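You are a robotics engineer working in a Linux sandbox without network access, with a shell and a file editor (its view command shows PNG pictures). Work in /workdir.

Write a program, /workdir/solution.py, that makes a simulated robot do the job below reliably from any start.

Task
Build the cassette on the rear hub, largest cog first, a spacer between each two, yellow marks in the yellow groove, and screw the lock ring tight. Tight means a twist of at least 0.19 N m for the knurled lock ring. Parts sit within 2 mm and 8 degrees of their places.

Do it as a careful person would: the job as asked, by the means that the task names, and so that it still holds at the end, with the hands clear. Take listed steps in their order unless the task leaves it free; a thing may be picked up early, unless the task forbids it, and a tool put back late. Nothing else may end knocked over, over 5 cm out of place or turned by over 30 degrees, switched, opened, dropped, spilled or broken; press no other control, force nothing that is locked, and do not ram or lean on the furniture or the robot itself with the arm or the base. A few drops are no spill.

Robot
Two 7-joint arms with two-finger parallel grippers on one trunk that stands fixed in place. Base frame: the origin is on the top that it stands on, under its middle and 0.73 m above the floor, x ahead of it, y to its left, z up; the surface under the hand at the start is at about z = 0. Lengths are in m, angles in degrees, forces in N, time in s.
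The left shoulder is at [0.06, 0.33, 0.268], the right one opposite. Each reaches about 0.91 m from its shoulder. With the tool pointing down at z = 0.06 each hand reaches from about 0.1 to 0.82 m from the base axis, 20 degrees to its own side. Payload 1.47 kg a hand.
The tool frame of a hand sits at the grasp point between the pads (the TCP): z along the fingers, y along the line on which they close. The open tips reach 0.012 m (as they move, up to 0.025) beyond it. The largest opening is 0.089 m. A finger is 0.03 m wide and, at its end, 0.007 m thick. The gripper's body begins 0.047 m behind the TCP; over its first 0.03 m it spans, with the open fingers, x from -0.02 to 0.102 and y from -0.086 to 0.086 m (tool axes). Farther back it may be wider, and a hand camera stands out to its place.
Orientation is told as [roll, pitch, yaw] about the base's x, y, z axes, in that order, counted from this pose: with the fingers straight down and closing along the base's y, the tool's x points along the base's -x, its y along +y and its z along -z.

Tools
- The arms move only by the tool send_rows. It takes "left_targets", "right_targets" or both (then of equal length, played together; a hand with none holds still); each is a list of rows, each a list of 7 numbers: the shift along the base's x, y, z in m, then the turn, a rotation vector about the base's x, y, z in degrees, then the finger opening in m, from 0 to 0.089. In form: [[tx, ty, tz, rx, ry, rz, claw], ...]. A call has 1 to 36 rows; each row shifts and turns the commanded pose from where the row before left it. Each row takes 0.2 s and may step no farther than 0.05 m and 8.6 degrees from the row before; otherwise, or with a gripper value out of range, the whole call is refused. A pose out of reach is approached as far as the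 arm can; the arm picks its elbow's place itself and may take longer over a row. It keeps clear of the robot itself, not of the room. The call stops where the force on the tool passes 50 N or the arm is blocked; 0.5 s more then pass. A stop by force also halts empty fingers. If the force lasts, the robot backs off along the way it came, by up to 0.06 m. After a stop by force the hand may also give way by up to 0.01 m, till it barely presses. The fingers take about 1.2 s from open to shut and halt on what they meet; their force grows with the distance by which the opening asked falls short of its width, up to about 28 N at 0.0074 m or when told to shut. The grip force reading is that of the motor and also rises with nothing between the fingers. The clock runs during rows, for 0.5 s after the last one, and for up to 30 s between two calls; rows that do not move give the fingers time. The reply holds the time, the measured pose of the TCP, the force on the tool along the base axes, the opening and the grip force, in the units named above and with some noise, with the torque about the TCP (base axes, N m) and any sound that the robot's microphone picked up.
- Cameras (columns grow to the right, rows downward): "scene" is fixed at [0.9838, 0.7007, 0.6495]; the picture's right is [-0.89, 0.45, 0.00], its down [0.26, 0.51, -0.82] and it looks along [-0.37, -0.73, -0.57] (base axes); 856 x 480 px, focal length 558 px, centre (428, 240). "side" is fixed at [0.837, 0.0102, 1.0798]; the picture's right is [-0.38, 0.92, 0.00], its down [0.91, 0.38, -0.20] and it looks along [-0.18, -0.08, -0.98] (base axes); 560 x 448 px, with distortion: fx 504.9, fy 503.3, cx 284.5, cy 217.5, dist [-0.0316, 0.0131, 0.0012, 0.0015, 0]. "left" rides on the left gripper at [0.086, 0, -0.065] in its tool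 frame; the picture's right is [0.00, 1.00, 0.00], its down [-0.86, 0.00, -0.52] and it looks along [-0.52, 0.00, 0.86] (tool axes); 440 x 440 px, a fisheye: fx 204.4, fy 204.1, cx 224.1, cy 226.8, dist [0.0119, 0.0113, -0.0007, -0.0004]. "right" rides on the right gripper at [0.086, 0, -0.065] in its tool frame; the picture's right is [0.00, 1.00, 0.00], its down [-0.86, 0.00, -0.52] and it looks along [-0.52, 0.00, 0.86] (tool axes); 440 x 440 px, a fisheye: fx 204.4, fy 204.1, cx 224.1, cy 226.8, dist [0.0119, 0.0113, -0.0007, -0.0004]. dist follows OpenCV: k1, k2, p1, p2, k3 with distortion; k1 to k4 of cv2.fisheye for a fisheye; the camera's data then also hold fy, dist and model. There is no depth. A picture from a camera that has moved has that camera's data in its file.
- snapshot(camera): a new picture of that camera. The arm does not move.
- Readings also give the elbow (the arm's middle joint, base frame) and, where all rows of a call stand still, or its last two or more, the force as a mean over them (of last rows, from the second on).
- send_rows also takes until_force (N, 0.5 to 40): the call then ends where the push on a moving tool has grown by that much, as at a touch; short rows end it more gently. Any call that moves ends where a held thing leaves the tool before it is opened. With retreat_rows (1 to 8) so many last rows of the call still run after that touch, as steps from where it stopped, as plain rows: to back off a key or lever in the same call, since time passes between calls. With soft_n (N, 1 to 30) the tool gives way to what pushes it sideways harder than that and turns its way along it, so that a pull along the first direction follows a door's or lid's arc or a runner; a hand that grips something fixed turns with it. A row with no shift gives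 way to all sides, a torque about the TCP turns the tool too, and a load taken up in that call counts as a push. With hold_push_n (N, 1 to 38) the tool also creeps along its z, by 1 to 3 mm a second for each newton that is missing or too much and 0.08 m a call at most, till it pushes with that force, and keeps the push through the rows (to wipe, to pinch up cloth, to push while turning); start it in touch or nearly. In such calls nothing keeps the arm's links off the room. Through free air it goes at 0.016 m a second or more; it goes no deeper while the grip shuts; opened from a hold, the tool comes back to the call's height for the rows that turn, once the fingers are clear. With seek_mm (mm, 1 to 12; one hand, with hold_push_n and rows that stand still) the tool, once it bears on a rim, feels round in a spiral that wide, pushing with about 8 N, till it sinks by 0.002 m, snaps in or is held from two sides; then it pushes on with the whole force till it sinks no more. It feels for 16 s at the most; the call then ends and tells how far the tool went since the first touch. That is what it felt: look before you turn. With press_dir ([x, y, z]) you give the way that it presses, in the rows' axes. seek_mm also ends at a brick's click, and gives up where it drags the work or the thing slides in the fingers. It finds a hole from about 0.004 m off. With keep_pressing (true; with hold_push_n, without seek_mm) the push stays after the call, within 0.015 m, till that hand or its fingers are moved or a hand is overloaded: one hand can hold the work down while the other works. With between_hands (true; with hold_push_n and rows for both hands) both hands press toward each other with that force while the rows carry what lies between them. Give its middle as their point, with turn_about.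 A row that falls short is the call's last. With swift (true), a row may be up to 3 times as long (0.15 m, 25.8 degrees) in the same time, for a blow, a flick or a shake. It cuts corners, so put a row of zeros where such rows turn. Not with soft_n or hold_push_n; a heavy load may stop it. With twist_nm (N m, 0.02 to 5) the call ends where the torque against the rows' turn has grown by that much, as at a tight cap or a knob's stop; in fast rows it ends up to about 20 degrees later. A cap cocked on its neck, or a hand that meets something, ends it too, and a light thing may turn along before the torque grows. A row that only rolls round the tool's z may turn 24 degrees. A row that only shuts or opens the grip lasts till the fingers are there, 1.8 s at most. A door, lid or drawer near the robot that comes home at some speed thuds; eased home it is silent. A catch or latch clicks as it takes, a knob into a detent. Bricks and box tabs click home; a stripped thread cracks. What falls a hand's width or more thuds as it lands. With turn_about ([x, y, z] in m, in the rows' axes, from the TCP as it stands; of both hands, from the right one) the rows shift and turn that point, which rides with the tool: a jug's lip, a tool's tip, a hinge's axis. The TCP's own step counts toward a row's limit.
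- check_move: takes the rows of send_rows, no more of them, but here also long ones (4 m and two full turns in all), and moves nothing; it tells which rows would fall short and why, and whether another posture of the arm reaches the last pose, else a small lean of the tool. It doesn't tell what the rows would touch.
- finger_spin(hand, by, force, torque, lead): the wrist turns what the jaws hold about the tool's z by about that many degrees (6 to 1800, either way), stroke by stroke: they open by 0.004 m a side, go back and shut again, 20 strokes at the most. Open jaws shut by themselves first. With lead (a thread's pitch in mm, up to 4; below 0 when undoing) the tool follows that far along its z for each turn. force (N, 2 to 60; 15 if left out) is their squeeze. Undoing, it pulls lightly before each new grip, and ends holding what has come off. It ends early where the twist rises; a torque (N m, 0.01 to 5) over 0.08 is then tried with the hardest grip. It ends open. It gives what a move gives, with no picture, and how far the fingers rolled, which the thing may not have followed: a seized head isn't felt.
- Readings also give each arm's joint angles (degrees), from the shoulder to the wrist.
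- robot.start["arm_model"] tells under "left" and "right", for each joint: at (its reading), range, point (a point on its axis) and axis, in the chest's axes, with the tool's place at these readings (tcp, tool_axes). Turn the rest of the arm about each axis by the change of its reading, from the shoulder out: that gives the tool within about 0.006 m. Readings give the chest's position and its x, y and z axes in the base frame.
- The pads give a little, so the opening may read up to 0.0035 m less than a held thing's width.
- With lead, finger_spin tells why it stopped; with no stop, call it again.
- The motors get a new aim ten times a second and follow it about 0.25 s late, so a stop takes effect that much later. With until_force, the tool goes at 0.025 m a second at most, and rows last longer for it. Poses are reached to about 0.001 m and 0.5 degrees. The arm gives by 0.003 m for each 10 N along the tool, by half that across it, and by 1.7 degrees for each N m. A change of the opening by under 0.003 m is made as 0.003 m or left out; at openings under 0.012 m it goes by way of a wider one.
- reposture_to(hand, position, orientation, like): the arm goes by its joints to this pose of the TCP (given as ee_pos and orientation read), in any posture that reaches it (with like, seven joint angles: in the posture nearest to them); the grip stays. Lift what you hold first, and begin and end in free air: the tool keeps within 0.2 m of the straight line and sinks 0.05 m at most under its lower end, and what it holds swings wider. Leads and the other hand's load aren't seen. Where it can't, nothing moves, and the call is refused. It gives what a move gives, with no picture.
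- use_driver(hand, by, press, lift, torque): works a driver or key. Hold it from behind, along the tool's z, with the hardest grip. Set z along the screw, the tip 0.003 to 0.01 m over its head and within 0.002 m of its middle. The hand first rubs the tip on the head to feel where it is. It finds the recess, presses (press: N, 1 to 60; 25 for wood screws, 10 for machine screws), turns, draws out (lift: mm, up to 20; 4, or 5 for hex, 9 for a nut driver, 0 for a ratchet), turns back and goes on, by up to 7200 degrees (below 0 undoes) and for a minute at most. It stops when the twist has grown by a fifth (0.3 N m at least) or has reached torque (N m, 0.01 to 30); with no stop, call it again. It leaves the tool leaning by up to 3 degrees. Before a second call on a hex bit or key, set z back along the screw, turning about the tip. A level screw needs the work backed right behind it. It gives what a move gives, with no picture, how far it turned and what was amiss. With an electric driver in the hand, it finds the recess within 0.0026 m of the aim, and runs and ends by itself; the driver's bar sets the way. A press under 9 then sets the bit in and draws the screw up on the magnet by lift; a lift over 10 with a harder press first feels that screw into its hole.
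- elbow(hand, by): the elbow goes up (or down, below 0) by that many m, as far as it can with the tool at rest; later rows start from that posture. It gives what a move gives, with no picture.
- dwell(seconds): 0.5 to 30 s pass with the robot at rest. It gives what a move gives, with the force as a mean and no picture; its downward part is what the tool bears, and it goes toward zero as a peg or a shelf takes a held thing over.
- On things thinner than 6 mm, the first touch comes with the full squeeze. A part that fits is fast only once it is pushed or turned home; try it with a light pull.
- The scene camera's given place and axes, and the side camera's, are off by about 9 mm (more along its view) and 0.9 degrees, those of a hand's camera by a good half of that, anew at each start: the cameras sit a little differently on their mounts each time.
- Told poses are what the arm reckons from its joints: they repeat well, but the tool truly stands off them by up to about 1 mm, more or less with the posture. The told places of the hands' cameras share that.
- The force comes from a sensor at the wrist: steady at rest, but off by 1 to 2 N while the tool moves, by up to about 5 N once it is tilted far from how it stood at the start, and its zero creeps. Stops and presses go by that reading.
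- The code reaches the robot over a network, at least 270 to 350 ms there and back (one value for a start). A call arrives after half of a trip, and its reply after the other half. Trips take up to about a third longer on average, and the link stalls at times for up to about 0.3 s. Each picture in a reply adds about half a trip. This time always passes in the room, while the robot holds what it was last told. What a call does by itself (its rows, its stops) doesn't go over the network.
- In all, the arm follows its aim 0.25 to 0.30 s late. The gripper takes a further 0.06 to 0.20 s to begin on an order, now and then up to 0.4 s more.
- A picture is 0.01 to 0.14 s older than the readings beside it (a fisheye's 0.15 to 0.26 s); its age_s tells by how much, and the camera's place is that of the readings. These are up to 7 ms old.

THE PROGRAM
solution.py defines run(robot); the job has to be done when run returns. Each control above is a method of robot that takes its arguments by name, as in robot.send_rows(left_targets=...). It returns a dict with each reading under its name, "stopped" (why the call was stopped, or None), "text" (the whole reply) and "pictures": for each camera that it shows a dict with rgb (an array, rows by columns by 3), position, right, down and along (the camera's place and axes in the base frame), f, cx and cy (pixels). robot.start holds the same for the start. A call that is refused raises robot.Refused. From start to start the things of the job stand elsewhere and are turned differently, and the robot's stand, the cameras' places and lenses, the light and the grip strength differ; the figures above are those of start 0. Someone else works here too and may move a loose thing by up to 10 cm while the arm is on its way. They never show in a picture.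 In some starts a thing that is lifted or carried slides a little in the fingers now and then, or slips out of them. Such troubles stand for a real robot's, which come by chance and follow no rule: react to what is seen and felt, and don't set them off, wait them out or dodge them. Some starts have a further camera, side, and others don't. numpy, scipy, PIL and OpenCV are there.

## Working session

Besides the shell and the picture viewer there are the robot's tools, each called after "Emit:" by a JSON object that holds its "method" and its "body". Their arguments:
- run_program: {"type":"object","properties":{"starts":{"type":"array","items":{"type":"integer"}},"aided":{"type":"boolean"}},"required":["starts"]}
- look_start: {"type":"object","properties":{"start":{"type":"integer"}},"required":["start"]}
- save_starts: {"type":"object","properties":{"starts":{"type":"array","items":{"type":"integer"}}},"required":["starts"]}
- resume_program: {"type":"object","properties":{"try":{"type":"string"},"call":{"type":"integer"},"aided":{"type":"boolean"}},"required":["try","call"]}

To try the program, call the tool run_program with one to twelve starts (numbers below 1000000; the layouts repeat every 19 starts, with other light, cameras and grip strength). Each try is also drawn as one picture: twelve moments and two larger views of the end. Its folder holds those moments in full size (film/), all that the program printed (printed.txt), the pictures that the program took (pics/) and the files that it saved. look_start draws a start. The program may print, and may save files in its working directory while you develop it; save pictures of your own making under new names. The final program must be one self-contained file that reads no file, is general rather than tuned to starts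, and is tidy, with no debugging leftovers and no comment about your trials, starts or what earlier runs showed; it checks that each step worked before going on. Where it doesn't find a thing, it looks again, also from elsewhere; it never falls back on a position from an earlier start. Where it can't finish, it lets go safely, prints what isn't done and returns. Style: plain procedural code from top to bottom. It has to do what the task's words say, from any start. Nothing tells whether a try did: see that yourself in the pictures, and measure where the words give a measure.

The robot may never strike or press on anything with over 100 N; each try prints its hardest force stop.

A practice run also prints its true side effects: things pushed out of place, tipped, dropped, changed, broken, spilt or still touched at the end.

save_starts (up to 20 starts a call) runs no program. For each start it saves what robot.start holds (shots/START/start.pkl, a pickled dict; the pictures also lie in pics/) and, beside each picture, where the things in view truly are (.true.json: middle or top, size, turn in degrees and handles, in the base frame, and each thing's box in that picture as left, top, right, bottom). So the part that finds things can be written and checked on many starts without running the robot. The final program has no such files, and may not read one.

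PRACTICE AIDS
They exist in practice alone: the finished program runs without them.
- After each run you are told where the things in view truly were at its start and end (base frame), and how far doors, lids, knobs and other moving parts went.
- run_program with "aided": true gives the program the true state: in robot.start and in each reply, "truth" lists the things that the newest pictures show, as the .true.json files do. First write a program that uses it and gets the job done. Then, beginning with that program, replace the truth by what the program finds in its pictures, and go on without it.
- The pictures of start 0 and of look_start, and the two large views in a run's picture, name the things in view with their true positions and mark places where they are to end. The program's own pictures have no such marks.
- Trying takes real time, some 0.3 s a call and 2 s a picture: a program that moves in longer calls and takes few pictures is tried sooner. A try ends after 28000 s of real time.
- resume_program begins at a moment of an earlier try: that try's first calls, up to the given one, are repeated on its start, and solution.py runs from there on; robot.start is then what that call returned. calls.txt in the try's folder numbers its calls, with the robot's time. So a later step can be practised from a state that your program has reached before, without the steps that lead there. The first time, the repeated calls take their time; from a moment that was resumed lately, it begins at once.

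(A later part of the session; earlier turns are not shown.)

Emit:
{"method": "run_program", "body": {"starts": [0,5,7,9,10,13,18,4], "aided": true}}

```text
start 0: the program ran to its end; ended at 57 s after 41 calls; force stops 0; side effects: none; picture: runs/009_start0/film.png
truly, at the start (base frame, m): rear hub middle [0.543, 0.049, 0.068], turned 93.0 degrees; twenty eight tooth cog middle [0.437, -0.306, 0.067], turned -88.0 degrees; twenty four tooth cog middle [0.489, -0.305, 0.059], turned -88.0 degrees; twenty one tooth cog middle [0.645, -0.3, 0.053], turned -88.0 degrees; eighteen tooth cog middle [0.541, -0.303, 0.047], turned -88.0 degrees; sixteen tooth cog middle [0.593, -0.301, 0.043], turned -88.0 degrees; fourteen tooth cog middle [0.445, -0.176, 0.022], turned 127.0 degrees; thirteen tooth cog middle [0.629, -0.17, 0.022], turned 42.0 degrees; twelve tooth cog middle [0.537, -0.173, 0.022], turned 162.0 degrees; cassette spacer middle [0.638, 0.207, 0.023], turned 94.0 degrees; cassette spacer middle [0.633, 0.287, 0.023], turned 94.0 degrees; cassette spacer middle [0.627, 0.367, 0.023], turned 94.0 degrees; cassette spacer middle [0.559, 0.201, 0.023], turned 94.0 degrees; cassette spacer middle [0.553, 0.281, 0.023], turned 94.0 degrees; cassette spacer middle [0.547, 0.361, 0.023], turned 94.0 degrees; cassette spacer middle [0.479, 0.196, 0.023], turned 94.0 degrees
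truly, at the end (base frame, m): rear hub middle [0.543, 0.049, 0.068], turned 93.0 degrees; twenty eight tooth cog middle [0.437, -0.306, 0.067], turned -88.0 degrees; twenty four tooth cog middle [0.489, -0.305, 0.059], turned -88.0 degrees; twenty one tooth cog middle [0.645, -0.3, 0.053], turned -88.0 degrees; eighteen tooth cog middle [0.541, -0.303, 0.047], turned -88.0 degrees; sixteen tooth cog middle [0.593, -0.301, 0.043], turned -88.0 degrees; fourteen tooth cog middle [0.445, -0.176, 0.022], turned 127.0 degrees; thirteen tooth cog middle [0.629, -0.17, 0.022], turned 42.0 degrees; twelve tooth cog middle [0.537, -0.173, 0.022], turned 162.0 degrees; cassette spacer middle [0.638, 0.207, 0.023], turned 94.0 degrees; cassette spacer middle [0.633, 0.287, 0.023], turned 94.0 degrees; cassette spacer middle [0.627, 0.367, 0.023], turned 94.0 degrees; cassette spacer middle [0.559, 0.201, 0.023], turned 94.0 degrees; cassette spacer middle [0.553, 0.281, 0.023], turned 94.0 degrees; cassette spacer middle [0.547, 0.361, 0.023], turned 94.0 degrees; cassette spacer middle [0.479, 0.196, 0.023], turned 94.0 degrees
5.266985893249512 ee_pos=[0.5803, 0.2498, 0.2793] orientation=[0.0, -0.2, -180.0] force=[0.0, 0.1, 0.0] torque=[-0.02, 0.0, 0.0] gripper_width=0.0888 finger_force=0.1 joint angles=[-22.3, 11.5, 34.5, 96.5, -6.7, 74.3, 13.5] t=5.1 stop=None
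12.635607719421387 ee_pos=[0.5801, -0.2499, 0.2798] orientation=[0.2, -0.1, -179.9] force=[0.0, 0.2, -0.1] torque=[-0.02, 0.01, -0.01] gripper_width=0.0888 finger_force=0.0 joint angles=[-23.1, 11.5, 35.5, 96.6, -7.1, 74.2, 13.7] t=10.8 stop=None
19.38381838798523 ee_pos=[0.4722, 0.0488, 0.2398] orientation=[0.0, 0.1, -179.9] force=[0.1, 0.1, 0.0] torque=[-0.02, 0.02, 0.0] gripper_width=0.0888 finger_force=0.1 joint angles=[-7.0, 6.9, 43.3, 108.9, -5.2, 66.0, 38.3] t=13.1 stop=None
38.582847118377686 ee_pos=[0.5795, 0.249, 0.1999] orientation=[0.3, 0.0, -179.9] force=[-0.4, 0.3, 0.1] torque=[-0.05, -0.06, -0.01] gripper_width=0.0888 finger_force=0.1 joint angles=[-23.7, 14.5, 35.6, 106.6, -9.1, 61.8, 15.4] t=24.4 stop=None
41.45386505126953 ee_pos=[0.4727, 0.0496, 0.2402] orientation=[-0.1, 0.2, 179.9] force=[0.2, 0.2, 0.2] torque=[-0.01, 0.02, 0.0] gripper_width=0.0888 finger_force=0.0 joint angles=[5.3, 22.5, 45.2, 92.9, -16.7, 71.4, 53.7] t=27.2 stop=None
58.52436876296997 ee_pos=[0.5795, -0.2503, 0.199] orientation=[-0.3, 0.4, -179.8] force=[0.3, 0.1, -0.6] torque=[-0.01, 0.05, 0.0] gripper_width=0.0888 finger_force=0.1 joint angles=[-26.8, 14.6, 38.8, 107.3, -10.1, 61.1, 15.7] t=40.4 stop=None
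64.07749462127686 ee_pos=[0.422, -0.3475, 0.1695] orientation=[0.6, 0.6, -88.0] force=[0.2, -0.4, 0.0] torque=[0.05, 0.04, -0.01] gripper_width=0.0888 finger_force=0.1 joint angles=[-46.5, -22.4, 41.7, 143.8, 19.1, 54.4, -110.3] t=44.5 stop=None
67.76615905761719 ee_pos=[0.543, -0.343, 0.1706] orientation=[0.3, 0.5, -88.0] force=[0.2, 0.3, 0.3] torque=[-0.05, 0.02, 0.0] gripper_width=0.0888 finger_force=0.1 joint angles=[-49.3, 9.0, 49.3, 119.6, -7.7, 54.4, -88.0] t=46.5 stop=None
71.7062931060791 ee_pos=[0.662, -0.3386, 0.1705] orientation=[0.4, 0.5, -88.0] force=[0.1, -0.2, -0.1] torque=[0.02, 0.02, 0.0] gripper_width=0.0888 finger_force=0.0 joint angles=[-33.8, 35.1, 43.2, 87.9, -24.9, 66.5, -78.0] t=49.3 stop=None
76.06687617301941 ee_pos=[0.7413, -0.3355, 0.1689] orientation=[0.2, 0.6, -87.9] force=[-0.1, 0.0, -0.3] torque=[0.0, -0.03, -0.01] gripper_width=0.0888 finger_force=0.1 joint angles=[-18.8, 53.3, 37.2, 54.8, -29.0, 79.5, -80.9] t=51.2 stop=None
84.0052375793457 56.2

start 5: the program ran to its end; ended at 59 s after 41 calls; force stops 0; side effects: none; picture: runs/009_start5/film.png
truly, at the start (base frame, m): rear hub middle [0.575, 0.08, 0.068], turned 90.0 degrees; twenty eight tooth cog middle [0.474, -0.275, 0.067], turned -82.0 degrees; twenty four tooth cog middle [0.526, -0.268, 0.059], turned -82.0 degrees; twenty one tooth cog middle [0.68, -0.245, 0.053], turned -82.0 degrees; eighteen tooth cog middle [0.577, -0.26, 0.047], turned -82.0 degrees; sixteen tooth cog middle [0.629, -0.253, 0.043], turned -82.0 degrees; fourteen tooth cog middle [0.468, -0.145, 0.022], turned 133.0 degrees; thirteen tooth cog middle [0.65, -0.118, 0.022], turned 48.0 degrees; twelve tooth cog middle [0.559, -0.131, 0.022], turned 168.0 degrees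; cassette spacer middle [0.608, 0.224, 0.023], turned 72.0 degrees; cassette spacer middle [0.633, 0.3, 0.023], turned 72.0 degrees; cassette spacer middle [0.658, 0.376, 0.023], turned 72.0 degrees; cassette spacer middle [0.532, 0.25, 0.023], turned 72.0 degrees; cassette spacer middle [0.557, 0.326, 0.023], turned 72.0 degrees; cassette spacer middle [0.583, 0.401, 0.023], turned 72.0 degrees; cassette spacer middle [0.456, 0.275, 0.023], turned 72.0 degrees
truly, at the end (base frame, m): rear hub middle [0.575, 0.08, 0.068], turned 90.0 degrees; twenty eight tooth cog middle [0.474, -0.275, 0.067], turned -82.0 degrees; twenty four tooth cog middle [0.526, -0.268, 0.059], turned -82.0 degrees; twenty one tooth cog middle [0.68, -0.245, 0.053], turned -82.0 degrees; eighteen tooth cog middle [0.577, -0.26, 0.047], turned -82.0 degrees; sixteen tooth cog middle [0.629, -0.253, 0.043], turned -82.0 degrees; fourteen tooth cog middle [0.468, -0.145, 0.022], turned 133.0 degrees; thirteen tooth cog middle [0.65, -0.118, 0.022], turned 48.0 degrees; twelve tooth cog middle [0.559, -0.131, 0.022], turned 168.0 degrees; cassette spacer middle [0.608, 0.224, 0.023], turned 72.0 degrees; cassette spacer middle [0.633, 0.3, 0.023], turned 72.0 degrees; cassette spacer middle [0.658, 0.376, 0.023], turned 72.0 degrees; cassette spacer middle [0.532, 0.25, 0.023], turned 72.0 degrees; cassette spacer middle [0.557, 0.326, 0.023], turned 72.0 degrees; cassette spacer middle [0.583, 0.401, 0.023], turned 72.0 degrees; cassette spacer middle [0.456, 0.275, 0.023], turned 72.0 degrees
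.0 joint angles=[-22.8, 11.3, 34.8, 96.7, -6.4, 74.2, 13.4] t=11.0 stop=None
20.841188669204712 ee_pos=[0.5053, 0.0807, 0.2403] orientation=[-0.1, -0.3, -179.9] force=[-0.2, -0.2, -0.3] torque=[0.03, -0.03, 0.0] gripper_width=0.089 finger_force=0.0 joint angles=[-9.6, 9.9, 41.6, 105.7, -6.9, 67.4, 34.4] t=14.0 stop=None
40.29676079750061 ee_pos=[0.581, 0.2498, 0.2001] orientation=[0.1, -0.3, -179.6] force=[0.6, -0.2, 0.0] torque=[0.02, 0.08, 0.01] gripper_width=0.089 finger_force=0.1 joint angles=[-23.9, 15.1, 35.9, 106.0, -9.7, 62.3, 16.0] t=27.0 stop=None
43.570393562316895 ee_pos=[0.5041, 0.0802, 0.2391] orientation=[0.1, 0.0, -180.0] force=[0.2, -0.1, 0.0] torque=[0.03, 0.04, 0.0] gripper_width=0.089 finger_force=0.1 joint angles=[13.6, 32.1, 40.8, 78.9, -21.0, 76.7, 54.9] t=30.2 stop=None
60.473236322402954 ee_pos=[0.5807, -0.2487, 0.2] orientation=[0.4, -2.9, -180.0] force=[0.1, -0.1, 0.3] torque=[0.02, 0.02, 0.0] gripper_width=0.089 finger_force=0.1 joint angles=[-26.3, 18.1, 39.6, 102.7, -12.2, 66.6, 17.4] t=42.9 stop=None
65.65516352653503 ee_pos=[0.4637, -0.3168, 0.1707] orientation=[-2.8, 0.1, -81.9] force=[0.2, 0.3, 0.1] torque=[-0.04, 0.05, 0.0] gripper_width=0.089 finger_force=0.1 joint angles=[-55.6, -11.4, 55.8, 133.1, 10.9, 56.7, -104.9] t=46.9 stop=None
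70.12375211715698 ee_pos=[0.5811, -0.3002, 0.1703] orientation=[-3.0, 0.0, -81.9] force=[0.1, 0.2, 0.0] torque=[-0.03, 0.02, 0.01] gripper_width=0.089 finger_force=0.0 joint angles=[-44.2, 24.2, 54.3, 106.1, -21.7, 64.1, -79.6] t=49.8 stop=None
73.76421093940735 ee_pos=[0.7021, -0.2832, 0.1696] orientation=[-3.2, 0.1, -81.9] force=[0.2, 0.1, -0.1] torque=[-0.03, 0.03, 0.0] gripper_width=0.089 finger_force=0.1 joint angles=[-20.8, 48.5, 43.4, 65.9, -31.1, 80.1, -78.9] t=51.8 stop=None
move err right 0.0294 0.3 ee_pos=[0.7515, -0.2761, 0.1702] orientation=[-2.9, 0.1, -81.9] force=[-0.1, -0.1, 0.0] torque=[0.01, -0.02, 0.0] gripper_width=0.089 finger_force=0.0 joint angles=[-2.5, 67.6, 35.2, 23.7, -32.0, 95.4, -87.2] t=53.9 stop=None ['right hand out of reach, approached as far as the arm can: row 2 (row 2: the arm is stretched; short by 0.029 m and 0.0 degrees)', "right joints allow a turn about the tool's z of: [270.0, -90.0]"]
77.41398239135742 ee_pos=[0.7515, -0.2761, 0.1702] orientation=[-2.9, 0.1, -81.9] force=[-0.1, -0.1, 0.0] torque=[0.01, -0.02, 0.0] gripper_width=0.089 finger_force=0.0 joint angles=[-2.5, 67.6, 35.2, 23.7, -32.0, 95.4, -87.2] t=53.9 stop=None
85.91559219360352 58.7

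start 7: the program ran to its end; ended at 61 s after 41 calls; force stops 0; side effects: none; picture: runs/009_start7/film.png
truly, at the start (base frame, m): rear hub middle [0.424, -0.015, 0.068], turned 82.0 degrees; twenty eight tooth cog middle [0.385, -0.3, 0.067], turned -93.0 degrees; twenty four tooth cog middle [0.437, -0.303, 0.059], turned -93.0 degrees; twenty one tooth cog middle [0.592, -0.31, 0.053], turned -93.0 degrees; eighteen tooth cog middle [0.488, -0.305, 0.047], turned -93.0 degrees; sixteen tooth cog middle [0.54, -0.308, 0.043], turned -93.0 degrees; fourteen tooth cog middle [0.403, -0.171, 0.022], turned 122.0 degrees; thirteen tooth cog middle [0.587, -0.18, 0.022], turned 37.0 degrees; twelve tooth cog middle [0.495, -0.175, 0.022], turned 157.0 degrees; cassette spacer middle [0.551, 0.122, 0.023], turned 87.0 degrees; cassette spacer middle [0.556, 0.202, 0.023], turned 87.0 degrees; cassette spacer middle [0.561, 0.282, 0.023], turned 87.0 degrees; cassette spacer middle [0.472, 0.127, 0.023], turned 87.0 degrees; cassette spacer middle [0.476, 0.207, 0.023], turned 87.0 degrees; cassette spacer middle [0.481, 0.287, 0.023], turned 87.0 degrees; cassette spacer middle [0.392, 0.132, 0.023], turned 87.0 degrees
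truly, at the end (base frame, m): rear hub middle [0.424, -0.015, 0.068], turned 82.0 degrees; twenty eight tooth cog middle [0.385, -0.3, 0.067], turned -93.0 degrees; twenty four tooth cog middle [0.437, -0.303, 0.059], turned -93.0 degrees; twenty one tooth cog middle [0.592, -0.31, 0.053], turned -93.0 degrees; eighteen tooth cog middle [0.488, -0.305, 0.047], turned -93.0 degrees; sixteen tooth cog middle [0.54, -0.308, 0.043], turned -93.0 degrees; fourteen tooth cog middle [0.403, -0.171, 0.022], turned 122.0 degrees; thirteen tooth cog middle [0.587, -0.18, 0.022], turned 37.0 degrees; twelve tooth cog middle [0.495, -0.175, 0.022], turned 157.0 degrees; cassette spacer middle [0.551, 0.122, 0.023], turned 87.0 degrees; cassette spacer middle [0.556, 0.202, 0.023], turned 87.0 degrees; cassette spacer middle [0.561, 0.282, 0.023], turned 87.0 degrees; cassette spacer middle [0.472, 0.127, 0.023], turned 87.0 degrees; cassette spacer middle [0.476, 0.207, 0.023], turned 87.0 degrees; cassette spacer middle [0.481, 0.287, 0.023], turned 87.0 degrees; cassette spacer middle [0.392, 0.132, 0.023], turned 87.0 degrees
, 0.2798] orientation=[-0.2, 0.1, 179.8] force=[-0.3, -0.3, 0.1] torque=[0.04, -0.01, 0.0] gripper_width=0.0888 finger_force=0.1 joint angles=[-23.3, 11.1, 35.4, 97.0, -6.6, 73.8, 13.7] t=11.5 stop=None
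22.5891010761261 ee_pos=[0.354, -0.0156, 0.2402] orientation=[0.0, 0.0, 179.8] force=[0.0, 0.3, -0.1] torque=[-0.04, 0.0, 0.0] gripper_width=0.0888 finger_force=0.1 joint angles=[-4.9, -5.8, 52.8, 118.7, 5.0, 64.8, 45.5] t=14.6 stop=None
40.8170371055603 ee_pos=[0.5799, 0.2504, 0.2004] orientation=[0.5, -0.1, -179.8] force=[0.0, -0.2, -0.4] torque=[0.01, -0.01, 0.0] gripper_width=0.0888 finger_force=0.1 joint angles=[-29.5, 15.7, 41.9, 106.5, -11.2, 62.2, 16.8] t=26.5 stop=None
44.22703766822815 ee_pos=[0.3537, -0.0143, 0.2404] orientation=[-0.1, 0.0, -180.0] force=[0.0, 0.0, -0.1] torque=[0.01, 0.01, 0.01] gripper_width=0.0888 finger_force=0.1 joint angles=[-9.4, -13.2, 52.6, 123.1, 11.6, 65.4, 37.6] t=29.6 stop=None
61.01312565803528 ee_pos=[0.58, -0.2497, 0.2001] orientation=[0.4, -0.1, 180.0] force=[-0.3, 0.4, 0.3] torque=[-0.05, -0.03, 0.0] gripper_width=0.0888 finger_force=0.0 joint angles=[-27.9, 15.6, 40.6, 106.2, -11.8, 62.5, 17.2] t=42.0 stop=None
68.67377209663391 ee_pos=[0.367, -0.3382, 0.1707] orientation=[-0.2, -0.3, -92.9] force=[0.0, 0.2, 0.3] torque=[-0.03, 0.01, 0.0] gripper_width=0.0888 finger_force=0.0 joint angles=[-42.3, -36.1, 38.9, 152.3, 24.9, 60.0, -109.4] t=47.6 stop=None
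move err right 0.0022 0.0 ee_pos=[0.484, -0.3441, 0.1692] orientation=[-0.2, -0.3, -92.9] force=[0.6, -0.1, 0.0] torque=[0.02, 0.09, 0.01] gripper_width=0.0888 finger_force=0.1 joint angles=[-53.5, -6.8, 50.8, 131.8, 6.2, 52.9, -93.8] t=50.4 stop=None ["right joints allow a turn about the tool's z of: [310.0, -80.0]"]
72.8910346031189 ee_pos=[0.484, -0.3441, 0.1692] orientation=[-0.2, -0.3, -92.9] force=[0.6, -0.1, 0.0] torque=[0.02, 0.09, 0.01] gripper_width=0.0888 finger_force=0.1 joint angles=[-53.5, -6.8, 50.8, 131.8, 6.2, 52.9, -93.8] t=50.4 stop=None
76.44076418876648 ee_pos=[0.6066, -0.3518, 0.1703] orientation=[-0.4, -0.3, -92.9] force=[0.2, 0.9, 0.2] torque=[-0.12, 0.01, 0.01] gripper_width=0.0888 finger_force=0.1 joint angles=[-44.3, 25.6, 49.0, 102.8, -21.9, 62.0, -74.5] t=52.4 stop=None
81.07044982910156 ee_pos=[0.6853, -0.355, 0.1703] orientation=[-0.2, -0.3, -92.9] force=[-0.2, 0.1, 0.0] torque=[-0.01, -0.02, 0.0] gripper_width=0.0888 finger_force=0.1 joint angles=[-31.4, 40.8, 42.5, 78.9, -28.1, 71.2, -73.8] t=55.0 stop=None
89.57875609397888 60.1

start 9: the program ran to its end; ended at 61 s after 41 calls; force stops 0; side effects: none; picture: runs/009_start9/film.png
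truly, at the start (base frame, m): rear hub middle [0.598, 0.083, 0.068], turned 64.0 degrees; twenty eight tooth cog middle [0.489, -0.219, 0.067], turned -94.0 degrees; twenty four tooth cog middle [0.541, -0.223, 0.059], turned -94.0 degrees; twenty one tooth cog middle [0.697, -0.234, 0.053], turned -94.0 degrees; eighteen tooth cog middle [0.593, -0.226, 0.047], turned -94.0 degrees; sixteen tooth cog middle [0.645, -0.23, 0.043], turned -94.0 degrees; fourteen tooth cog middle [0.51, -0.09, 0.022], turned 121.0 degrees; thirteen tooth cog middle [0.694, -0.103, 0.022], turned 36.0 degrees; twelve tooth cog middle [0.602, -0.097, 0.022], turned 156.0 degrees; cassette spacer middle [0.68, 0.22, 0.023], turned 90.0 degrees; cassette spacer middle [0.68, 0.3, 0.023], turned 90.0 degrees; cassette spacer middle [0.68, 0.38, 0.023], turned 90.0 degrees; cassette spacer middle [0.6, 0.22, 0.023], turned 90.0 degrees; cassette spacer middle [0.6, 0.3, 0.023], turned 90.0 degrees; cassette spacer middle [0.6, 0.38, 0.023], turned 90.0 degrees; cassette spacer middle [0.52, 0.22, 0.023], turned 90.0 degrees
truly, at the end (base frame, m): rear hub middle [0.598, 0.083, 0.068], turned 64.0 degrees; twenty eight tooth cog middle [0.489, -0.219, 0.067], turned -94.0 degrees; twenty four tooth cog middle [0.541, -0.223, 0.059], turned -94.0 degrees; twenty one tooth cog middle [0.697, -0.234, 0.053], turned -94.0 degrees; eighteen tooth cog middle [0.593, -0.226, 0.047], turned -94.0 degrees; sixteen tooth cog middle [0.645, -0.23, 0.043], turned -94.0 degrees; fourteen tooth cog middle [0.51, -0.09, 0.022], turned 121.0 degrees; thirteen tooth cog middle [0.694, -0.103, 0.022], turned 36.0 degrees; twelve tooth cog middle [0.602, -0.097, 0.022], turned 156.0 degrees; cassette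 spacer middle [0.68, 0.22, 0.023], turned 90.0 degrees; cassette spacer middle [0.68, 0.3, 0.023], turned 90.0 degrees; cassette spacer middle [0.68, 0.38, 0.023], turned 90.0 degrees; cassette spacer middle [0.6, 0.22, 0.023], turned 90.0 degrees; cassette spacer middle [0.6, 0.3, 0.023], turned 90.0 degrees; cassette spacer middle [0.6, 0.38, 0.023], turned 90.0 degrees; cassette spacer middle [0.52, 0.22, 0.023], turned 90.0 degrees
-0.04, 0.01] gripper_width=0.0887 finger_force=0.0 joint angles=[-7.8, 14.1, 39.9, 100.9, -10.0, 68.7, 35.1] t=13.8 stop=None
34.587451219558716 ee_pos=[0.5804, 0.2505, 0.1999] orientation=[1.3, 0.0, -179.9] force=[-0.2, -0.2, 0.2] torque=[0.03, -0.02, 0.0] gripper_width=0.0887 finger_force=0.1 joint angles=[-24.1, 14.4, 35.4, 106.7, -8.0, 61.5, 14.3] t=26.9 stop=None
39.9141583442688 ee_pos=[0.5278, 0.0827, 0.2409] orientation=[-0.2, -0.3, -180.0] force=[-0.1, 0.2, -0.5] torque=[-0.02, -0.02, 0.0] gripper_width=0.0887 finger_force=0.0 joint angles=[16.1, 36.4, 38.6, 71.4, -21.8, 79.5, 53.0] t=30.7 stop=None
move err right 0.0174 5.4 ee_pos=[0.5893, 0.0943, 0.18] orientation=[-2.4, 2.6, -176.0] force=[-22.2, -3.8, 12.5] torque=[1.29, -1.52, 1.88] gripper_width=0.0887 finger_force=0.3 joint angles=[18.6, 47.5, 35.2, 63.2, -26.2, 73.0, 46.5] t=32.9 stop=None ["right joints allow a turn about the tool's z of: [140.0, -230.0]"]
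61.25792479515076 ee_pos=[0.5804, -0.2483, 0.1994] orientation=[0.5, 4.2, -179.8] force=[0.3, 0.3, -0.3] torque=[-0.05, 0.05, 0.0] gripper_width=0.0887 finger_force=0.1 joint angles=[-24.9, 11.5, 36.5, 111.2, -9.8, 55.8, 15.8] t=43.8 stop=None
67.62673282623291 ee_pos=[0.4707, -0.2576, 0.1703] orientation=[4.3, -0.3, -94.0] force=[0.5, 0.6, -0.3] torque=[-0.08, 0.07, -0.01] gripper_width=0.0887 finger_force=0.0 joint angles=[-37.1, -12.5, 46.6, 137.2, 10.6, 47.8, -83.8] t=48.5 stop=None
71.83067631721497 ee_pos=[0.5908, -0.2661, 0.1693] orientation=[4.1, -0.3, -94.0] force=[0.2, 0.3, -0.4] torque=[-0.05, 0.03, 0.0] gripper_width=0.0887 finger_force=0.0 joint angles=[-36.9, 18.5, 48.1, 111.4, -18.7, 53.4, -65.9] t=50.8 stop=None
75.18871521949768 ee_pos=[0.7097, -0.2736, 0.1713] orientation=[4.0, -0.3, -93.9] force=[0.3, 0.2, -0.1] torque=[-0.04, 0.03, 0.0] gripper_width=0.0887 finger_force=0.0 joint angles=[-20.9, 41.9, 39.1, 76.1, -28.4, 67.4, -65.9] t=52.8 stop=None
move err right 0.0041 0.8 ee_pos=[0.7868, -0.277, 0.1704] orientation=[4.7, 0.0, -93.8] force=[0.5, 1.5, 0.8] torque=[-0.15, 0.07, -0.01] gripper_width=0.0887 finger_force=0.0 joint angles=[9.1, 67.7, -23.3, 23.5, 21.2, 85.8, -86.2] t=56.2 stop=None ["right joints allow a turn about the tool's z of: [0.0, 0.0]"]
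79.79999136924744 ee_pos=[0.7868, -0.277, 0.1704] orientation=[4.7, 0.0, -93.8] force=[0.5, 1.5, 0.8] torque=[-0.15, 0.07, -0.01] gripper_width=0.0887 finger_force=0.0 joint angles=[9.1, 67.7, -23.3, 23.5, 21.2, 85.8, -86.2] t=56.2 stop=None
86.07278490066528 60.5

start 10: the program ran to its end; ended at 57 s after 41 calls; force stops 0; side effects: none; picture: runs/009_start10/film.png
truly, at the start (base frame, m): rear hub middle [0.549, 0.095, 0.068], turned -86.0 degrees; twenty eight tooth cog middle [0.497, -0.209, 0.067], turned -90.0 degrees; twenty four tooth cog middle [0.549, -0.209, 0.059], turned -90.0 degrees; twenty one tooth cog middle [0.705, -0.21, 0.053], turned -90.0 degrees; eighteen tooth cog middle [0.601, -0.209, 0.047], turned -90.0 degrees; sixteen tooth cog middle [0.653, -0.21, 0.043], turned -90.0 degrees; fourteen tooth cog middle [0.51, -0.079, 0.022], turned 125.0 degrees; thirteen tooth cog middle [0.694, -0.08, 0.022], turned 40.0 degrees; twelve tooth cog middle [0.602, -0.079, 0.022], turned 160.0 degrees; cassette spacer middle [0.685, 0.256, 0.023], turned 96.0 degrees; cassette spacer middle [0.677, 0.335, 0.023], turned 96.0 degrees; cassette spacer middle [0.669, 0.415, 0.023], turned 96.0 degrees; cassette spacer middle [0.605, 0.248, 0.023], turned 96.0 degrees; cassette spacer middle [0.597, 0.328, 0.023], turned 96.0 degrees; cassette spacer middle [0.59, 0.407, 0.023], turned 96.0 degrees; cassette spacer middle [0.525, 0.24, 0.023], turned 96.0 degrees
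truly, at the end (base frame, m): rear hub middle [0.549, 0.095, 0.068], turned -86.0 degrees; twenty eight tooth cog middle [0.497, -0.209, 0.067], turned -90.0 degrees; twenty four tooth cog middle [0.549, -0.209, 0.059], turned -90.0 degrees; twenty one tooth cog middle [0.705, -0.21, 0.053], turned -90.0 degrees; eighteen tooth cog middle [0.601, -0.209, 0.047], turned -90.0 degrees; sixteen tooth cog middle [0.653, -0.21, 0.043], turned -90.0 degrees; fourteen tooth cog middle [0.51, -0.079, 0.022], turned 125.0 degrees; thirteen tooth cog middle [0.694, -0.08, 0.022], turned 40.0 degrees; twelve tooth cog middle [0.602, -0.079, 0.022], turned 160.0 degrees; cassette spacer middle [0.685, 0.256, 0.023], turned 96.0 degrees; cassette spacer middle [0.677, 0.335, 0.023], turned 96.0 degrees; cassette spacer middle [0.669, 0.415, 0.023], turned 96.0 degrees; cassette spacer middle [0.605, 0.248, 0.023], turned 96.0 degrees; cassette spacer middle [0.597, 0.328, 0.023], turned 96.0 degrees; cassette spacer middle [0.59, 0.407, 0.023], turned 96.0 degrees; cassette spacer middle [0.525, 0.24, 0.023], turned 96.0 degrees
t angles=[-19.6, 11.0, 31.5, 96.8, -6.0, 73.9, 13.2] t=10.6 stop=None
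17.390104055404663 ee_pos=[0.4799, 0.0951, 0.24] orientation=[-0.3, -0.1, -179.9] force=[0.2, 0.0, 0.1] torque=[0.0, 0.03, 0.0] gripper_width=0.0888 finger_force=0.1 joint angles=[-12.9, 2.6, 42.9, 112.7, -2.1, 65.7, 30.9] t=13.5 stop=None
34.24517560005188 ee_pos=[0.5803, 0.2504, 0.2001] orientation=[0.1, -1.0, -179.8] force=[-0.1, -0.1, 0.3] torque=[0.02, -0.03, 0.0] gripper_width=0.0888 finger_force=0.1 joint angles=[-23.9, 15.5, 35.9, 105.3, -9.7, 63.3, 15.8] t=25.3 stop=None
38.13074493408203 ee_pos=[0.4783, 0.096, 0.2406] orientation=[0.3, 0.0, 179.8] force=[0.0, 0.3, -0.4] torque=[-0.04, -0.03, 0.01] gripper_width=0.0888 finger_force=0.1 joint angles=[14.7, 31.0, 42.4, 80.8, -21.1, 76.4, 58.2] t=28.3 stop=None
59.87023949623108 ee_pos=[0.5792, -0.2511, 0.1997] orientation=[0.7, -6.1, 179.8] force=[-0.4, 0.5, 0.0] torque=[-0.07, -0.05, 0.0] gripper_width=0.0888 finger_force=0.1 joint angles=[-25.0, 20.6, 38.9, 99.1, -12.7, 71.3, 17.8] t=42.0 stop=None
65.11483454704285 ee_pos=[0.4797, -0.2485, 0.1706] orientation=[-6.0, -0.7, -89.9] force=[0.2, 0.1, 0.5] torque=[-0.01, 0.03, 0.0] gripper_width=0.0888 finger_force=0.1 joint angles=[-53.2, 1.0, 64.2, 125.2, -0.5, 60.4, -78.8] t=45.9 stop=None
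68.51383090019226 ee_pos=[0.6019, -0.249, 0.1699] orientation=[-6.3, -0.7, -89.9] force=[0.3, 0.4, 0.1] torque=[-0.05, 0.03, 0.0] gripper_width=0.0888 finger_force=0.2 joint angles=[-32.9, 32.7, 52.0, 94.7, -25.4, 72.4, -64.8] t=47.9 stop=None
72.07384490966797 ee_pos=[0.7207, -0.2501, 0.1701] orientation=[-6.0, -0.7, -89.9] force=[0.0, 0.5, 1.3] torque=[-0.09, -0.02, 0.01] gripper_width=0.0888 finger_force=0.0 joint angles=[-9.2, 58.3, 40.8, 45.0, -32.7, 91.1, -71.7] t=50.2 stop=None
move err right 0.0675 0.3 ee_pos=[0.7335, -0.2483, 0.1689] orientation=[-6.2, -0.5, -90.0] force=[-0.2, 0.2, 0.6] torque=[-0.03, -0.04, 0.01] gripper_width=0.0888 finger_force=0.0 joint angles=[0.8, 68.8, 35.4, 20.7, -32.0, 100.1, -77.2] t=52.1 stop=None ['right hand out of reach, approached as far as the arm can: row 1 (row 1: the arm is stretched; short by 0.027 m and 0.0 degrees)', "right joints allow a turn about the tool's z of: [260.0, -100.0]"]
74.99884223937988 ee_pos=[0.7335, -0.2483, 0.1689] orientation=[-6.2, -0.5, -90.0] force=[-0.2, 0.2, 0.6] torque=[-0.03, -0.04, 0.01] gripper_width=0.0888 finger_force=0.0 joint angles=[0.8, 68.8, 35.4, 20.7, -32.0, 100.1, -77.2] t=52.1 stop=None
81.643550157547 56.4

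start 13: the program ran to its end; ended at 55 s after 41 calls; force stops 0; side effects: none; picture: runs/009_start13/film.png
truly, at the start (base frame, m): rear hub middle [0.554, 0.026, 0.068], turned 81.0 degrees; twenty eight tooth cog middle [0.475, -0.272, 0.067], turned -96.0 degrees; twenty four tooth cog middle [0.527, -0.277, 0.059], turned -96.0 degrees; twenty one tooth cog middle [0.682, -0.293, 0.053], turned -96.0 degrees; eighteen tooth cog middle [0.578, -0.282, 0.047], turned -96.0 degrees; sixteen tooth cog middle [0.63, -0.287, 0.043], turned -96.0 degrees; fourteen tooth cog middle [0.5, -0.144, 0.022], turned 119.0 degrees; thirteen tooth cog middle [0.683, -0.162, 0.022], turned 34.0 degrees; twelve tooth cog middle [0.591, -0.153, 0.022], turned 154.0 degrees; cassette spacer middle [0.692, 0.201, 0.023], turned 98.0 degrees; cassette spacer middle [0.681, 0.28, 0.023], turned 98.0 degrees; cassette spacer middle [0.669, 0.359, 0.023], turned 98.0 degrees; cassette spacer middle [0.613, 0.189, 0.023], turned 98.0 degrees; cassette spacer middle [0.601, 0.269, 0.023], turned 98.0 degrees; cassette spacer middle [0.59, 0.348, 0.023], turned 98.0 degrees; cassette spacer middle [0.534, 0.178, 0.023], turned 98.0 degrees
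truly, at the end (base frame, m): rear hub middle [0.554, 0.026, 0.068], turned 81.0 degrees; twenty eight tooth cog middle [0.475, -0.272, 0.067], turned -96.0 degrees; twenty four tooth cog middle [0.527, -0.277, 0.059], turned -96.0 degrees; twenty one tooth cog middle [0.682, -0.293, 0.053], turned -96.0 degrees; eighteen tooth cog middle [0.578, -0.282, 0.047], turned -96.0 degrees; sixteen tooth cog middle [0.63, -0.287, 0.043], turned -96.0 degrees; fourteen tooth cog middle [0.5, -0.144, 0.022], turned 119.0 degrees; thirteen tooth cog middle [0.683, -0.162, 0.022], turned 34.0 degrees; twelve tooth cog middle [0.591, -0.153, 0.022], turned 154.0 degrees; cassette spacer middle [0.692, 0.201, 0.023], turned 98.0 degrees; cassette spacer middle [0.681, 0.28, 0.023], turned 98.0 degrees; cassette spacer middle [0.669, 0.359, 0.023], turned 98.0 degrees; cassette spacer middle [0.613, 0.189, 0.023], turned 98.0 degrees; cassette spacer middle [0.601, 0.269, 0.023], turned 98.0 degrees; cassette spacer middle [0.59, 0.348, 0.023], turned 98.0 degrees; cassette spacer middle [0.534, 0.178, 0.023], turned 98.0 degrees
ngles=[-23.3, 11.5, 35.6, 96.6, -6.9, 74.3, 13.6] t=12.3 stop=None
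18.348026752471924 ee_pos=[0.4839, 0.0259, 0.2399] orientation=[0.1, -0.3, -179.9] force=[-0.4, -0.1, 0.1] torque=[0.03, -0.06, 0.01] gripper_width=0.0888 finger_force=0.0 joint angles=[-4.5, 13.0, 44.1, 103.0, -9.3, 68.0, 42.4] t=15.1 stop=None
34.49591374397278 ee_pos=[0.5801, 0.25, 0.2] orientation=[0.4, 0.3, -180.0] force=[0.1, -0.3, 0.0] torque=[0.04, 0.03, 0.01] gripper_width=0.0888 finger_force=0.1 joint angles=[-24.1, 14.3, 35.7, 106.9, -9.0, 61.3, 15.1] t=26.4 stop=None
38.6406991481781 ee_pos=[0.4849, 0.0256, 0.24] orientation=[0.2, 0.4, 179.7] force=[0.8, 0.5, 0.0] torque=[-0.09, 0.11, -0.01] gripper_width=0.0888 finger_force=0.0 joint angles=[2.3, 20.8, 44.9, 94.9, -15.8, 70.6, 50.8] t=29.2 stop=None
57.677945137023926 ee_pos=[0.5795, -0.2502, 0.1993] orientation=[-0.3, -0.9, -179.8] force=[-0.4, 0.1, 0.1] torque=[-0.01, -0.03, -0.01] gripper_width=0.0888 finger_force=0.1 joint angles=[-24.6, 15.4, 36.6, 105.7, -9.8, 63.0, 15.4] t=40.8 stop=None
64.68038487434387 ee_pos=[0.4546, -0.3106, 0.1701] orientation=[-0.7, 0.1, -96.1] force=[-0.1, 0.1, 0.2] torque=[-0.01, 0.0, -0.01] gripper_width=0.0888 finger_force=0.0 joint angles=[-47.7, -14.5, 48.8, 136.8, 13.6, 54.3, -92.0] t=44.7 stop=None
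67.66309309005737 ee_pos=[0.5739, -0.3212, 0.1697] orientation=[-0.9, 0.1, -96.0] force=[0.1, 0.1, 0.1] torque=[-0.01, 0.02, -0.01] gripper_width=0.0888 finger_force=0.1 joint angles=[-44.5, 18.3, 49.6, 110.9, -15.8, 58.9, -71.8] t=46.8 stop=None
71.36149406433105 ee_pos=[0.6937, -0.3346, 0.1704] orientation=[-1.0, 0.2, -96.0] force=[-0.2, 0.1, 0.3] torque=[-0.02, -0.03, 0.0] gripper_width=0.0888 finger_force=0.0 joint angles=[-26.9, 42.5, 40.1, 74.7, -26.7, 73.2, -70.3] t=48.8 stop=None
move err right 0.0092 0.3 ee_pos=[0.7636, -0.3417, 0.1706] orientation=[-0.7, 0.2, -96.1] force=[-0.5, -0.3, 0.3] torque=[0.04, -0.07, 0.0] gripper_width=0.0888 finger_force=0.0 joint angles=[-6.5, 68.7, 31.2, 21.1, -28.5, 93.6, -79.6] t=50.7 stop=None ['right hand out of reach, approached as far as the arm can: row 2 (row 2: the arm is stretched; short by 0.009 m and 0.0 degrees)', "right joints allow a turn about the tool's z of: [260.0, -90.0]"]
74.57217788696289 ee_pos=[0.7636, -0.3417, 0.1706] orientation=[-0.7, 0.2, -96.1] force=[-0.5, -0.3, 0.3] torque=[0.04, -0.07, 0.0] gripper_width=0.0888 finger_force=0.0 joint angles=[-6.5, 68.7, 31.2, 21.1, -28.5, 93.6, -79.6] t=50.7 stop=None
81.34102463722229 54.7

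start 18: the program ran to its end; ended at 58 s after 41 calls; force stops 0; side effects: none; picture: runs/009_start18/film.png
truly, at the start (base frame, m): rear hub middle [0.539, 0.015, 0.068], turned 96.0 degrees; twenty eight tooth cog middle [0.472, -0.287, 0.067], turned -84.0 degrees; twenty four tooth cog middle [0.524, -0.282, 0.059], turned -84.0 degrees; twenty one tooth cog middle [0.679, -0.267, 0.053], turned -84.0 degrees; eighteen tooth cog middle [0.575, -0.277, 0.047], turned -84.0 degrees; sixteen tooth cog middle [0.627, -0.272, 0.043], turned -84.0 degrees; fourteen tooth cog middle [0.471, -0.157, 0.022], turned 131.0 degrees; thirteen tooth cog middle [0.654, -0.138, 0.022], turned 46.0 degrees; twelve tooth cog middle [0.562, -0.148, 0.022], turned 166.0 degrees; cassette spacer middle [0.671, 0.191, 0.023], turned 94.0 degrees; cassette spacer middle [0.665, 0.271, 0.023], turned 94.0 degrees; cassette spacer middle [0.659, 0.351, 0.023], turned 94.0 degrees; cassette spacer middle [0.591, 0.185, 0.023], turned 94.0 degrees; cassette spacer middle [0.585, 0.265, 0.023], turned 94.0 degrees; cassette spacer middle [0.579, 0.345, 0.023], turned 94.0 degrees; cassette spacer middle [0.511, 0.179, 0.023], turned 94.0 degrees
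truly, at the end (base frame, m): rear hub middle [0.539, 0.015, 0.068], turned 96.0 degrees; twenty eight tooth cog middle [0.472, -0.287, 0.067], turned -84.0 degrees; twenty four tooth cog middle [0.524, -0.282, 0.059], turned -84.0 degrees; twenty one tooth cog middle [0.679, -0.267, 0.053], turned -84.0 degrees; eighteen tooth cog middle [0.575, -0.277, 0.047], turned -84.0 degrees; sixteen tooth cog middle [0.627, -0.272, 0.043], turned -84.0 degrees; fourteen tooth cog middle [0.471, -0.157, 0.022], turned 131.0 degrees; thirteen tooth cog middle [0.654, -0.138, 0.022], turned 46.0 degrees; twelve tooth cog middle [0.562, -0.148, 0.022], turned 166.0 degrees; cassette spacer middle [0.671, 0.191, 0.023], turned 94.0 degrees; cassette spacer middle [0.665, 0.271, 0.023], turned 94.0 degrees; cassette spacer middle [0.659, 0.351, 0.023], turned 94.0 degrees; cassette spacer middle [0.591, 0.185, 0.023], turned 94.0 degrees; cassette spacer middle [0.585, 0.265, 0.023], turned 94.0 degrees; cassette spacer middle [0.579, 0.345, 0.023], turned 94.0 degrees; cassette spacer middle [0.511, 0.179, 0.023], turned 94.0 degrees
0.1 joint angles=[-22.5, 11.4, 34.7, 96.5, -6.9, 74.4, 13.5] t=13.2 stop=None
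23.051867961883545 ee_pos=[0.4694, 0.0149, 0.2393] orientation=[0.0, 0.0, -180.0] force=[-0.5, 0.1, 0.0] torque=[-0.01, -0.07, 0.02] gripper_width=0.0888 finger_force=0.1 joint angles=[-4.0, 11.7, 45.1, 104.6, -9.0, 67.4, 44.1] t=15.9 stop=None
40.61078238487244 ee_pos=[0.5795, 0.2493, 0.2] orientation=[1.0, 0.3, 179.9] force=[0.1, 0.0, 0.0] torque=[0.0, 0.01, 0.01] gripper_width=0.0888 finger_force=0.0 joint angles=[-26.5, 14.5, 38.2, 107.2, -9.2, 61.1, 15.2] t=27.2 stop=None
44.26104378700256 ee_pos=[0.4688, 0.015, 0.2396] orientation=[-0.1, 0.1, 179.9] force=[0.3, 0.2, 0.1] torque=[-0.02, 0.02, 0.01] gripper_width=0.0888 finger_force=0.0 joint angles=[-0.8, 16.5, 46.4, 99.9, -12.7, 68.8, 49.1] t=29.9 stop=None
59.706748247146606 ee_pos=[0.5802, -0.2504, 0.2011] orientation=[-0.6, 0.5, -179.8] force=[-0.2, 0.5, 0.5] torque=[-0.05, -0.01, 0.01] gripper_width=0.0888 finger_force=0.0 joint angles=[-26.1, 14.4, 37.8, 107.1, -9.4, 61.1, 15.1] t=41.4 stop=None
65.48587799072266 ee_pos=[0.4596, -0.3296, 0.1697] orientation=[1.1, 0.8, -84.0] force=[-0.1, 0.1, -0.1] torque=[-0.01, -0.02, 0.01] gripper_width=0.0888 finger_force=0.0 joint angles=[-48.8, -14.4, 47.0, 137.6, 14.4, 52.2, -107.5] t=45.6 stop=None
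69.10407185554504 ee_pos=[0.5801, -0.3167, 0.1693] orientation=[0.9, 0.7, -84.0] force=[0.2, -0.1, 0.1] torque=[0.0, 0.02, 0.0] gripper_width=0.0888 finger_force=0.0 joint angles=[-44.0, 18.2, 49.3, 111.4, -15.5, 56.6, -83.7] t=47.8 stop=None
72.67226648330688 ee_pos=[0.6979, -0.3047, 0.1698] orientation=[0.7, 0.8, -84.0] force=[0.1, 0.3, 0.3] torque=[-0.06, 0.02, 0.01] gripper_width=0.0888 finger_force=0.0 joint angles=[-25.7, 42.7, 41.7, 75.8, -27.7, 71.1, -79.1] t=49.8 stop=None
move err right 0.008 0.4 ee_pos=[0.7701, -0.2963, 0.1705] orientation=[0.9, 0.5, -84.0] force=[-0.2, 0.1, 0.0] torque=[0.0, -0.04, 0.01] gripper_width=0.0888 finger_force=0.1 joint angles=[-3.9, 68.4, 33.8, 22.5, -30.7, 91.5, -87.5] t=52.5 stop=None ['right hand out of reach, approached as far as the arm can: row 2 (row 2: the arm is stretched; short by 0.008 m and 0.0 degrees)', "right joints allow a turn about the tool's z of: [270.0, -90.0]"]
76.3756639957428 ee_pos=[0.7701, -0.2963, 0.1705] orientation=[0.9, 0.5, -84.0] force=[-0.2, 0.1, 0.0] torque=[0.0, -0.04, 0.01] gripper_width=0.0888 finger_force=0.1 joint angles=[-3.9, 68.4, 33.8, 22.5, -30.7, 91.5, -87.5] t=52.5 stop=None
84.68025255203247 57.2

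start 4: the program ran to its end; ended at 56 s after 41 calls; force stops 0; side effects: none; picture: runs/009_start4/film.png
truly, at the start (base frame, m): rear hub middle [0.608, 0.071, 0.068], turned 102.0 degrees; twenty eight tooth cog middle [0.498, -0.251, 0.067], turned -86.0 degrees; twenty four tooth cog middle [0.55, -0.247, 0.059], turned -86.0 degrees; twenty one tooth cog middle [0.705, -0.236, 0.053], turned -86.0 degrees; eighteen tooth cog middle [0.601, -0.244, 0.047], turned -86.0 degrees; sixteen tooth cog middle [0.653, -0.24, 0.043], turned -86.0 degrees; fourteen tooth cog middle [0.5, -0.121, 0.022], turned 129.0 degrees; thirteen tooth cog middle [0.683, -0.107, 0.022], turned 44.0 degrees; twelve tooth cog middle [0.591, -0.114, 0.022], turned 164.0 degrees; cassette spacer middle [0.702, 0.234, 0.023], turned 95.0 degrees; cassette spacer middle [0.694, 0.314, 0.023], turned 95.0 degrees; cassette spacer middle [0.687, 0.393, 0.023], turned 95.0 degrees; cassette spacer middle [0.622, 0.226, 0.023], turned 95.0 degrees; cassette spacer middle [0.615, 0.306, 0.023], turned 95.0 degrees; cassette spacer middle [0.607, 0.386, 0.023], turned 95.0 degrees; cassette spacer middle [0.543, 0.219, 0.023], turned 95.0 degrees
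truly, at the end (base frame, m): rear hub middle [0.608, 0.071, 0.068], turned 102.0 degrees; twenty eight tooth cog middle [0.498, -0.251, 0.067], turned -86.0 degrees; twenty four tooth cog middle [0.55, -0.247, 0.059], turned -86.0 degrees; twenty one tooth cog middle [0.705, -0.236, 0.053], turned -86.0 degrees; eighteen tooth cog middle [0.601, -0.244, 0.047], turned -86.0 degrees; sixteen tooth cog middle [0.653, -0.24, 0.043], turned -86.0 degrees; fourteen tooth cog middle [0.5, -0.121, 0.022], turned 129.0 degrees; thirteen tooth cog middle [0.683, -0.107, 0.022], turned 44.0 degrees; twelve tooth cog middle [0.591, -0.114, 0.022], turned 164.0 degrees; cassette spacer middle [0.702, 0.234, 0.023], turned 95.0 degrees; cassette spacer middle [0.694, 0.314, 0.023], turned 95.0 degrees; cassette spacer middle [0.687, 0.393, 0.023], turned 95.0 degrees; cassette spacer middle [0.622, 0.226, 0.023], turned 95.0 degrees; cassette spacer middle [0.615, 0.306, 0.023], turned 95.0 degrees; cassette spacer middle [0.607, 0.386, 0.023], turned 95.0 degrees; cassette spacer middle [0.543, 0.219, 0.023], turned 95.0 degrees
joint angles=[-24.0, 11.4, 36.4, 96.9, -7.2, 74.0, 13.8] t=10.9 stop=None
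15.82244873046875 ee_pos=[0.5385, 0.0708, 0.2394] orientation=[-0.2, -0.1, -179.9] force=[-0.1, -0.1, 0.0] torque=[0.02, -0.03, 0.0] gripper_width=0.0887 finger_force=0.0 joint angles=[-6.3, 17.6, 40.1, 97.2, -12.0, 69.8, 36.8] t=13.0 stop=None
32.06148719787598 ee_pos=[0.579, 0.2499, 0.1994] orientation=[0.7, 0.6, -179.9] force=[-0.3, -0.1, -0.2] torque=[0.01, -0.04, 0.0] gripper_width=0.0887 finger_force=0.0 joint angles=[-23.9, 13.7, 35.3, 107.7, -8.4, 60.5, 14.8] t=23.9 stop=None
35.934569120407104 ee_pos=[0.5384, 0.0712, 0.2405] orientation=[0.3, 0.1, 179.8] force=[0.3, -0.2, 0.7] torque=[0.02, 0.03, -0.01] gripper_width=0.0887 finger_force=0.1 joint angles=[15.7, 36.3, 37.4, 71.1, -21.7, 79.6, 51.7] t=26.6 stop=None
55.49591636657715 ee_pos=[0.5809, -0.2494, 0.2008] orientation=[-0.6, -0.3, -179.8] force=[0.3, 0.1, 0.1] torque=[-0.01, 0.04, 0.0] gripper_width=0.0887 finger_force=0.0 joint angles=[-25.7, 15.3, 37.8, 105.9, -9.8, 62.5, 15.5] t=39.0 stop=None
62.60491895675659 ee_pos=[0.4849, -0.292, 0.1697] orientation=[-0.1, 0.6, -86.0] force=[0.1, -0.3, -0.2] torque=[0.04, 0.03, 0.0] gripper_width=0.0887 finger_force=0.2 joint angles=[-51.6, -7.0, 55.4, 131.4, 8.0, 52.9, -95.2] t=44.3 stop=None
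66.4246563911438 ee_pos=[0.6023, -0.2842, 0.1701] orientation=[-0.1, 0.6, -86.0] force=[0.1, 0.2, -0.1] torque=[-0.03, 0.02, 0.0] gripper_width=0.0887 finger_force=0.1 joint angles=[-39.3, 25.3, 50.7, 103.9, -21.5, 61.2, -74.6] t=47.0 stop=None
69.80318188667297 ee_pos=[0.7241, -0.276, 0.1706] orientation=[-0.3, 0.6, -86.0] force=[0.3, -0.1, -0.2] torque=[0.02, 0.04, -0.01] gripper_width=0.0887 finger_force=0.0 joint angles=[-17.5, 50.3, 40.5, 61.5, -30.0, 78.0, -76.0] t=48.9 stop=None
move err right 0.0389 0.3 ee_pos=[0.7645, -0.2724, 0.1696] orientation=[-0.1, 0.4, -86.1] force=[0.0, -0.2, 0.2] torque=[0.03, 0.0, 0.0] gripper_width=0.0887 finger_force=0.1 joint angles=[-1.9, 68.0, 32.7, 23.3, -29.6, 92.1, -83.5] t=51.2 stop=None ['right hand out of reach, approached as far as the arm can: row 2 (row 2: the arm is stretched; short by 0.038 m and 0.0 degrees)', "right joints allow a turn about the tool's z of: [260.0, -90.0]"]
73.85222125053406 ee_pos=[0.7645, -0.2724, 0.1696] orientation=[-0.1, 0.4, -86.1] force=[0.0, -0.2, 0.2] torque=[0.03, 0.0, 0.0] gripper_width=0.0887 finger_force=0.1 joint angles=[-1.9, 68.0, 32.7, 23.3, -29.6, 92.1, -83.5] t=51.2 stop=None
79.31745910644531 55.0
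```

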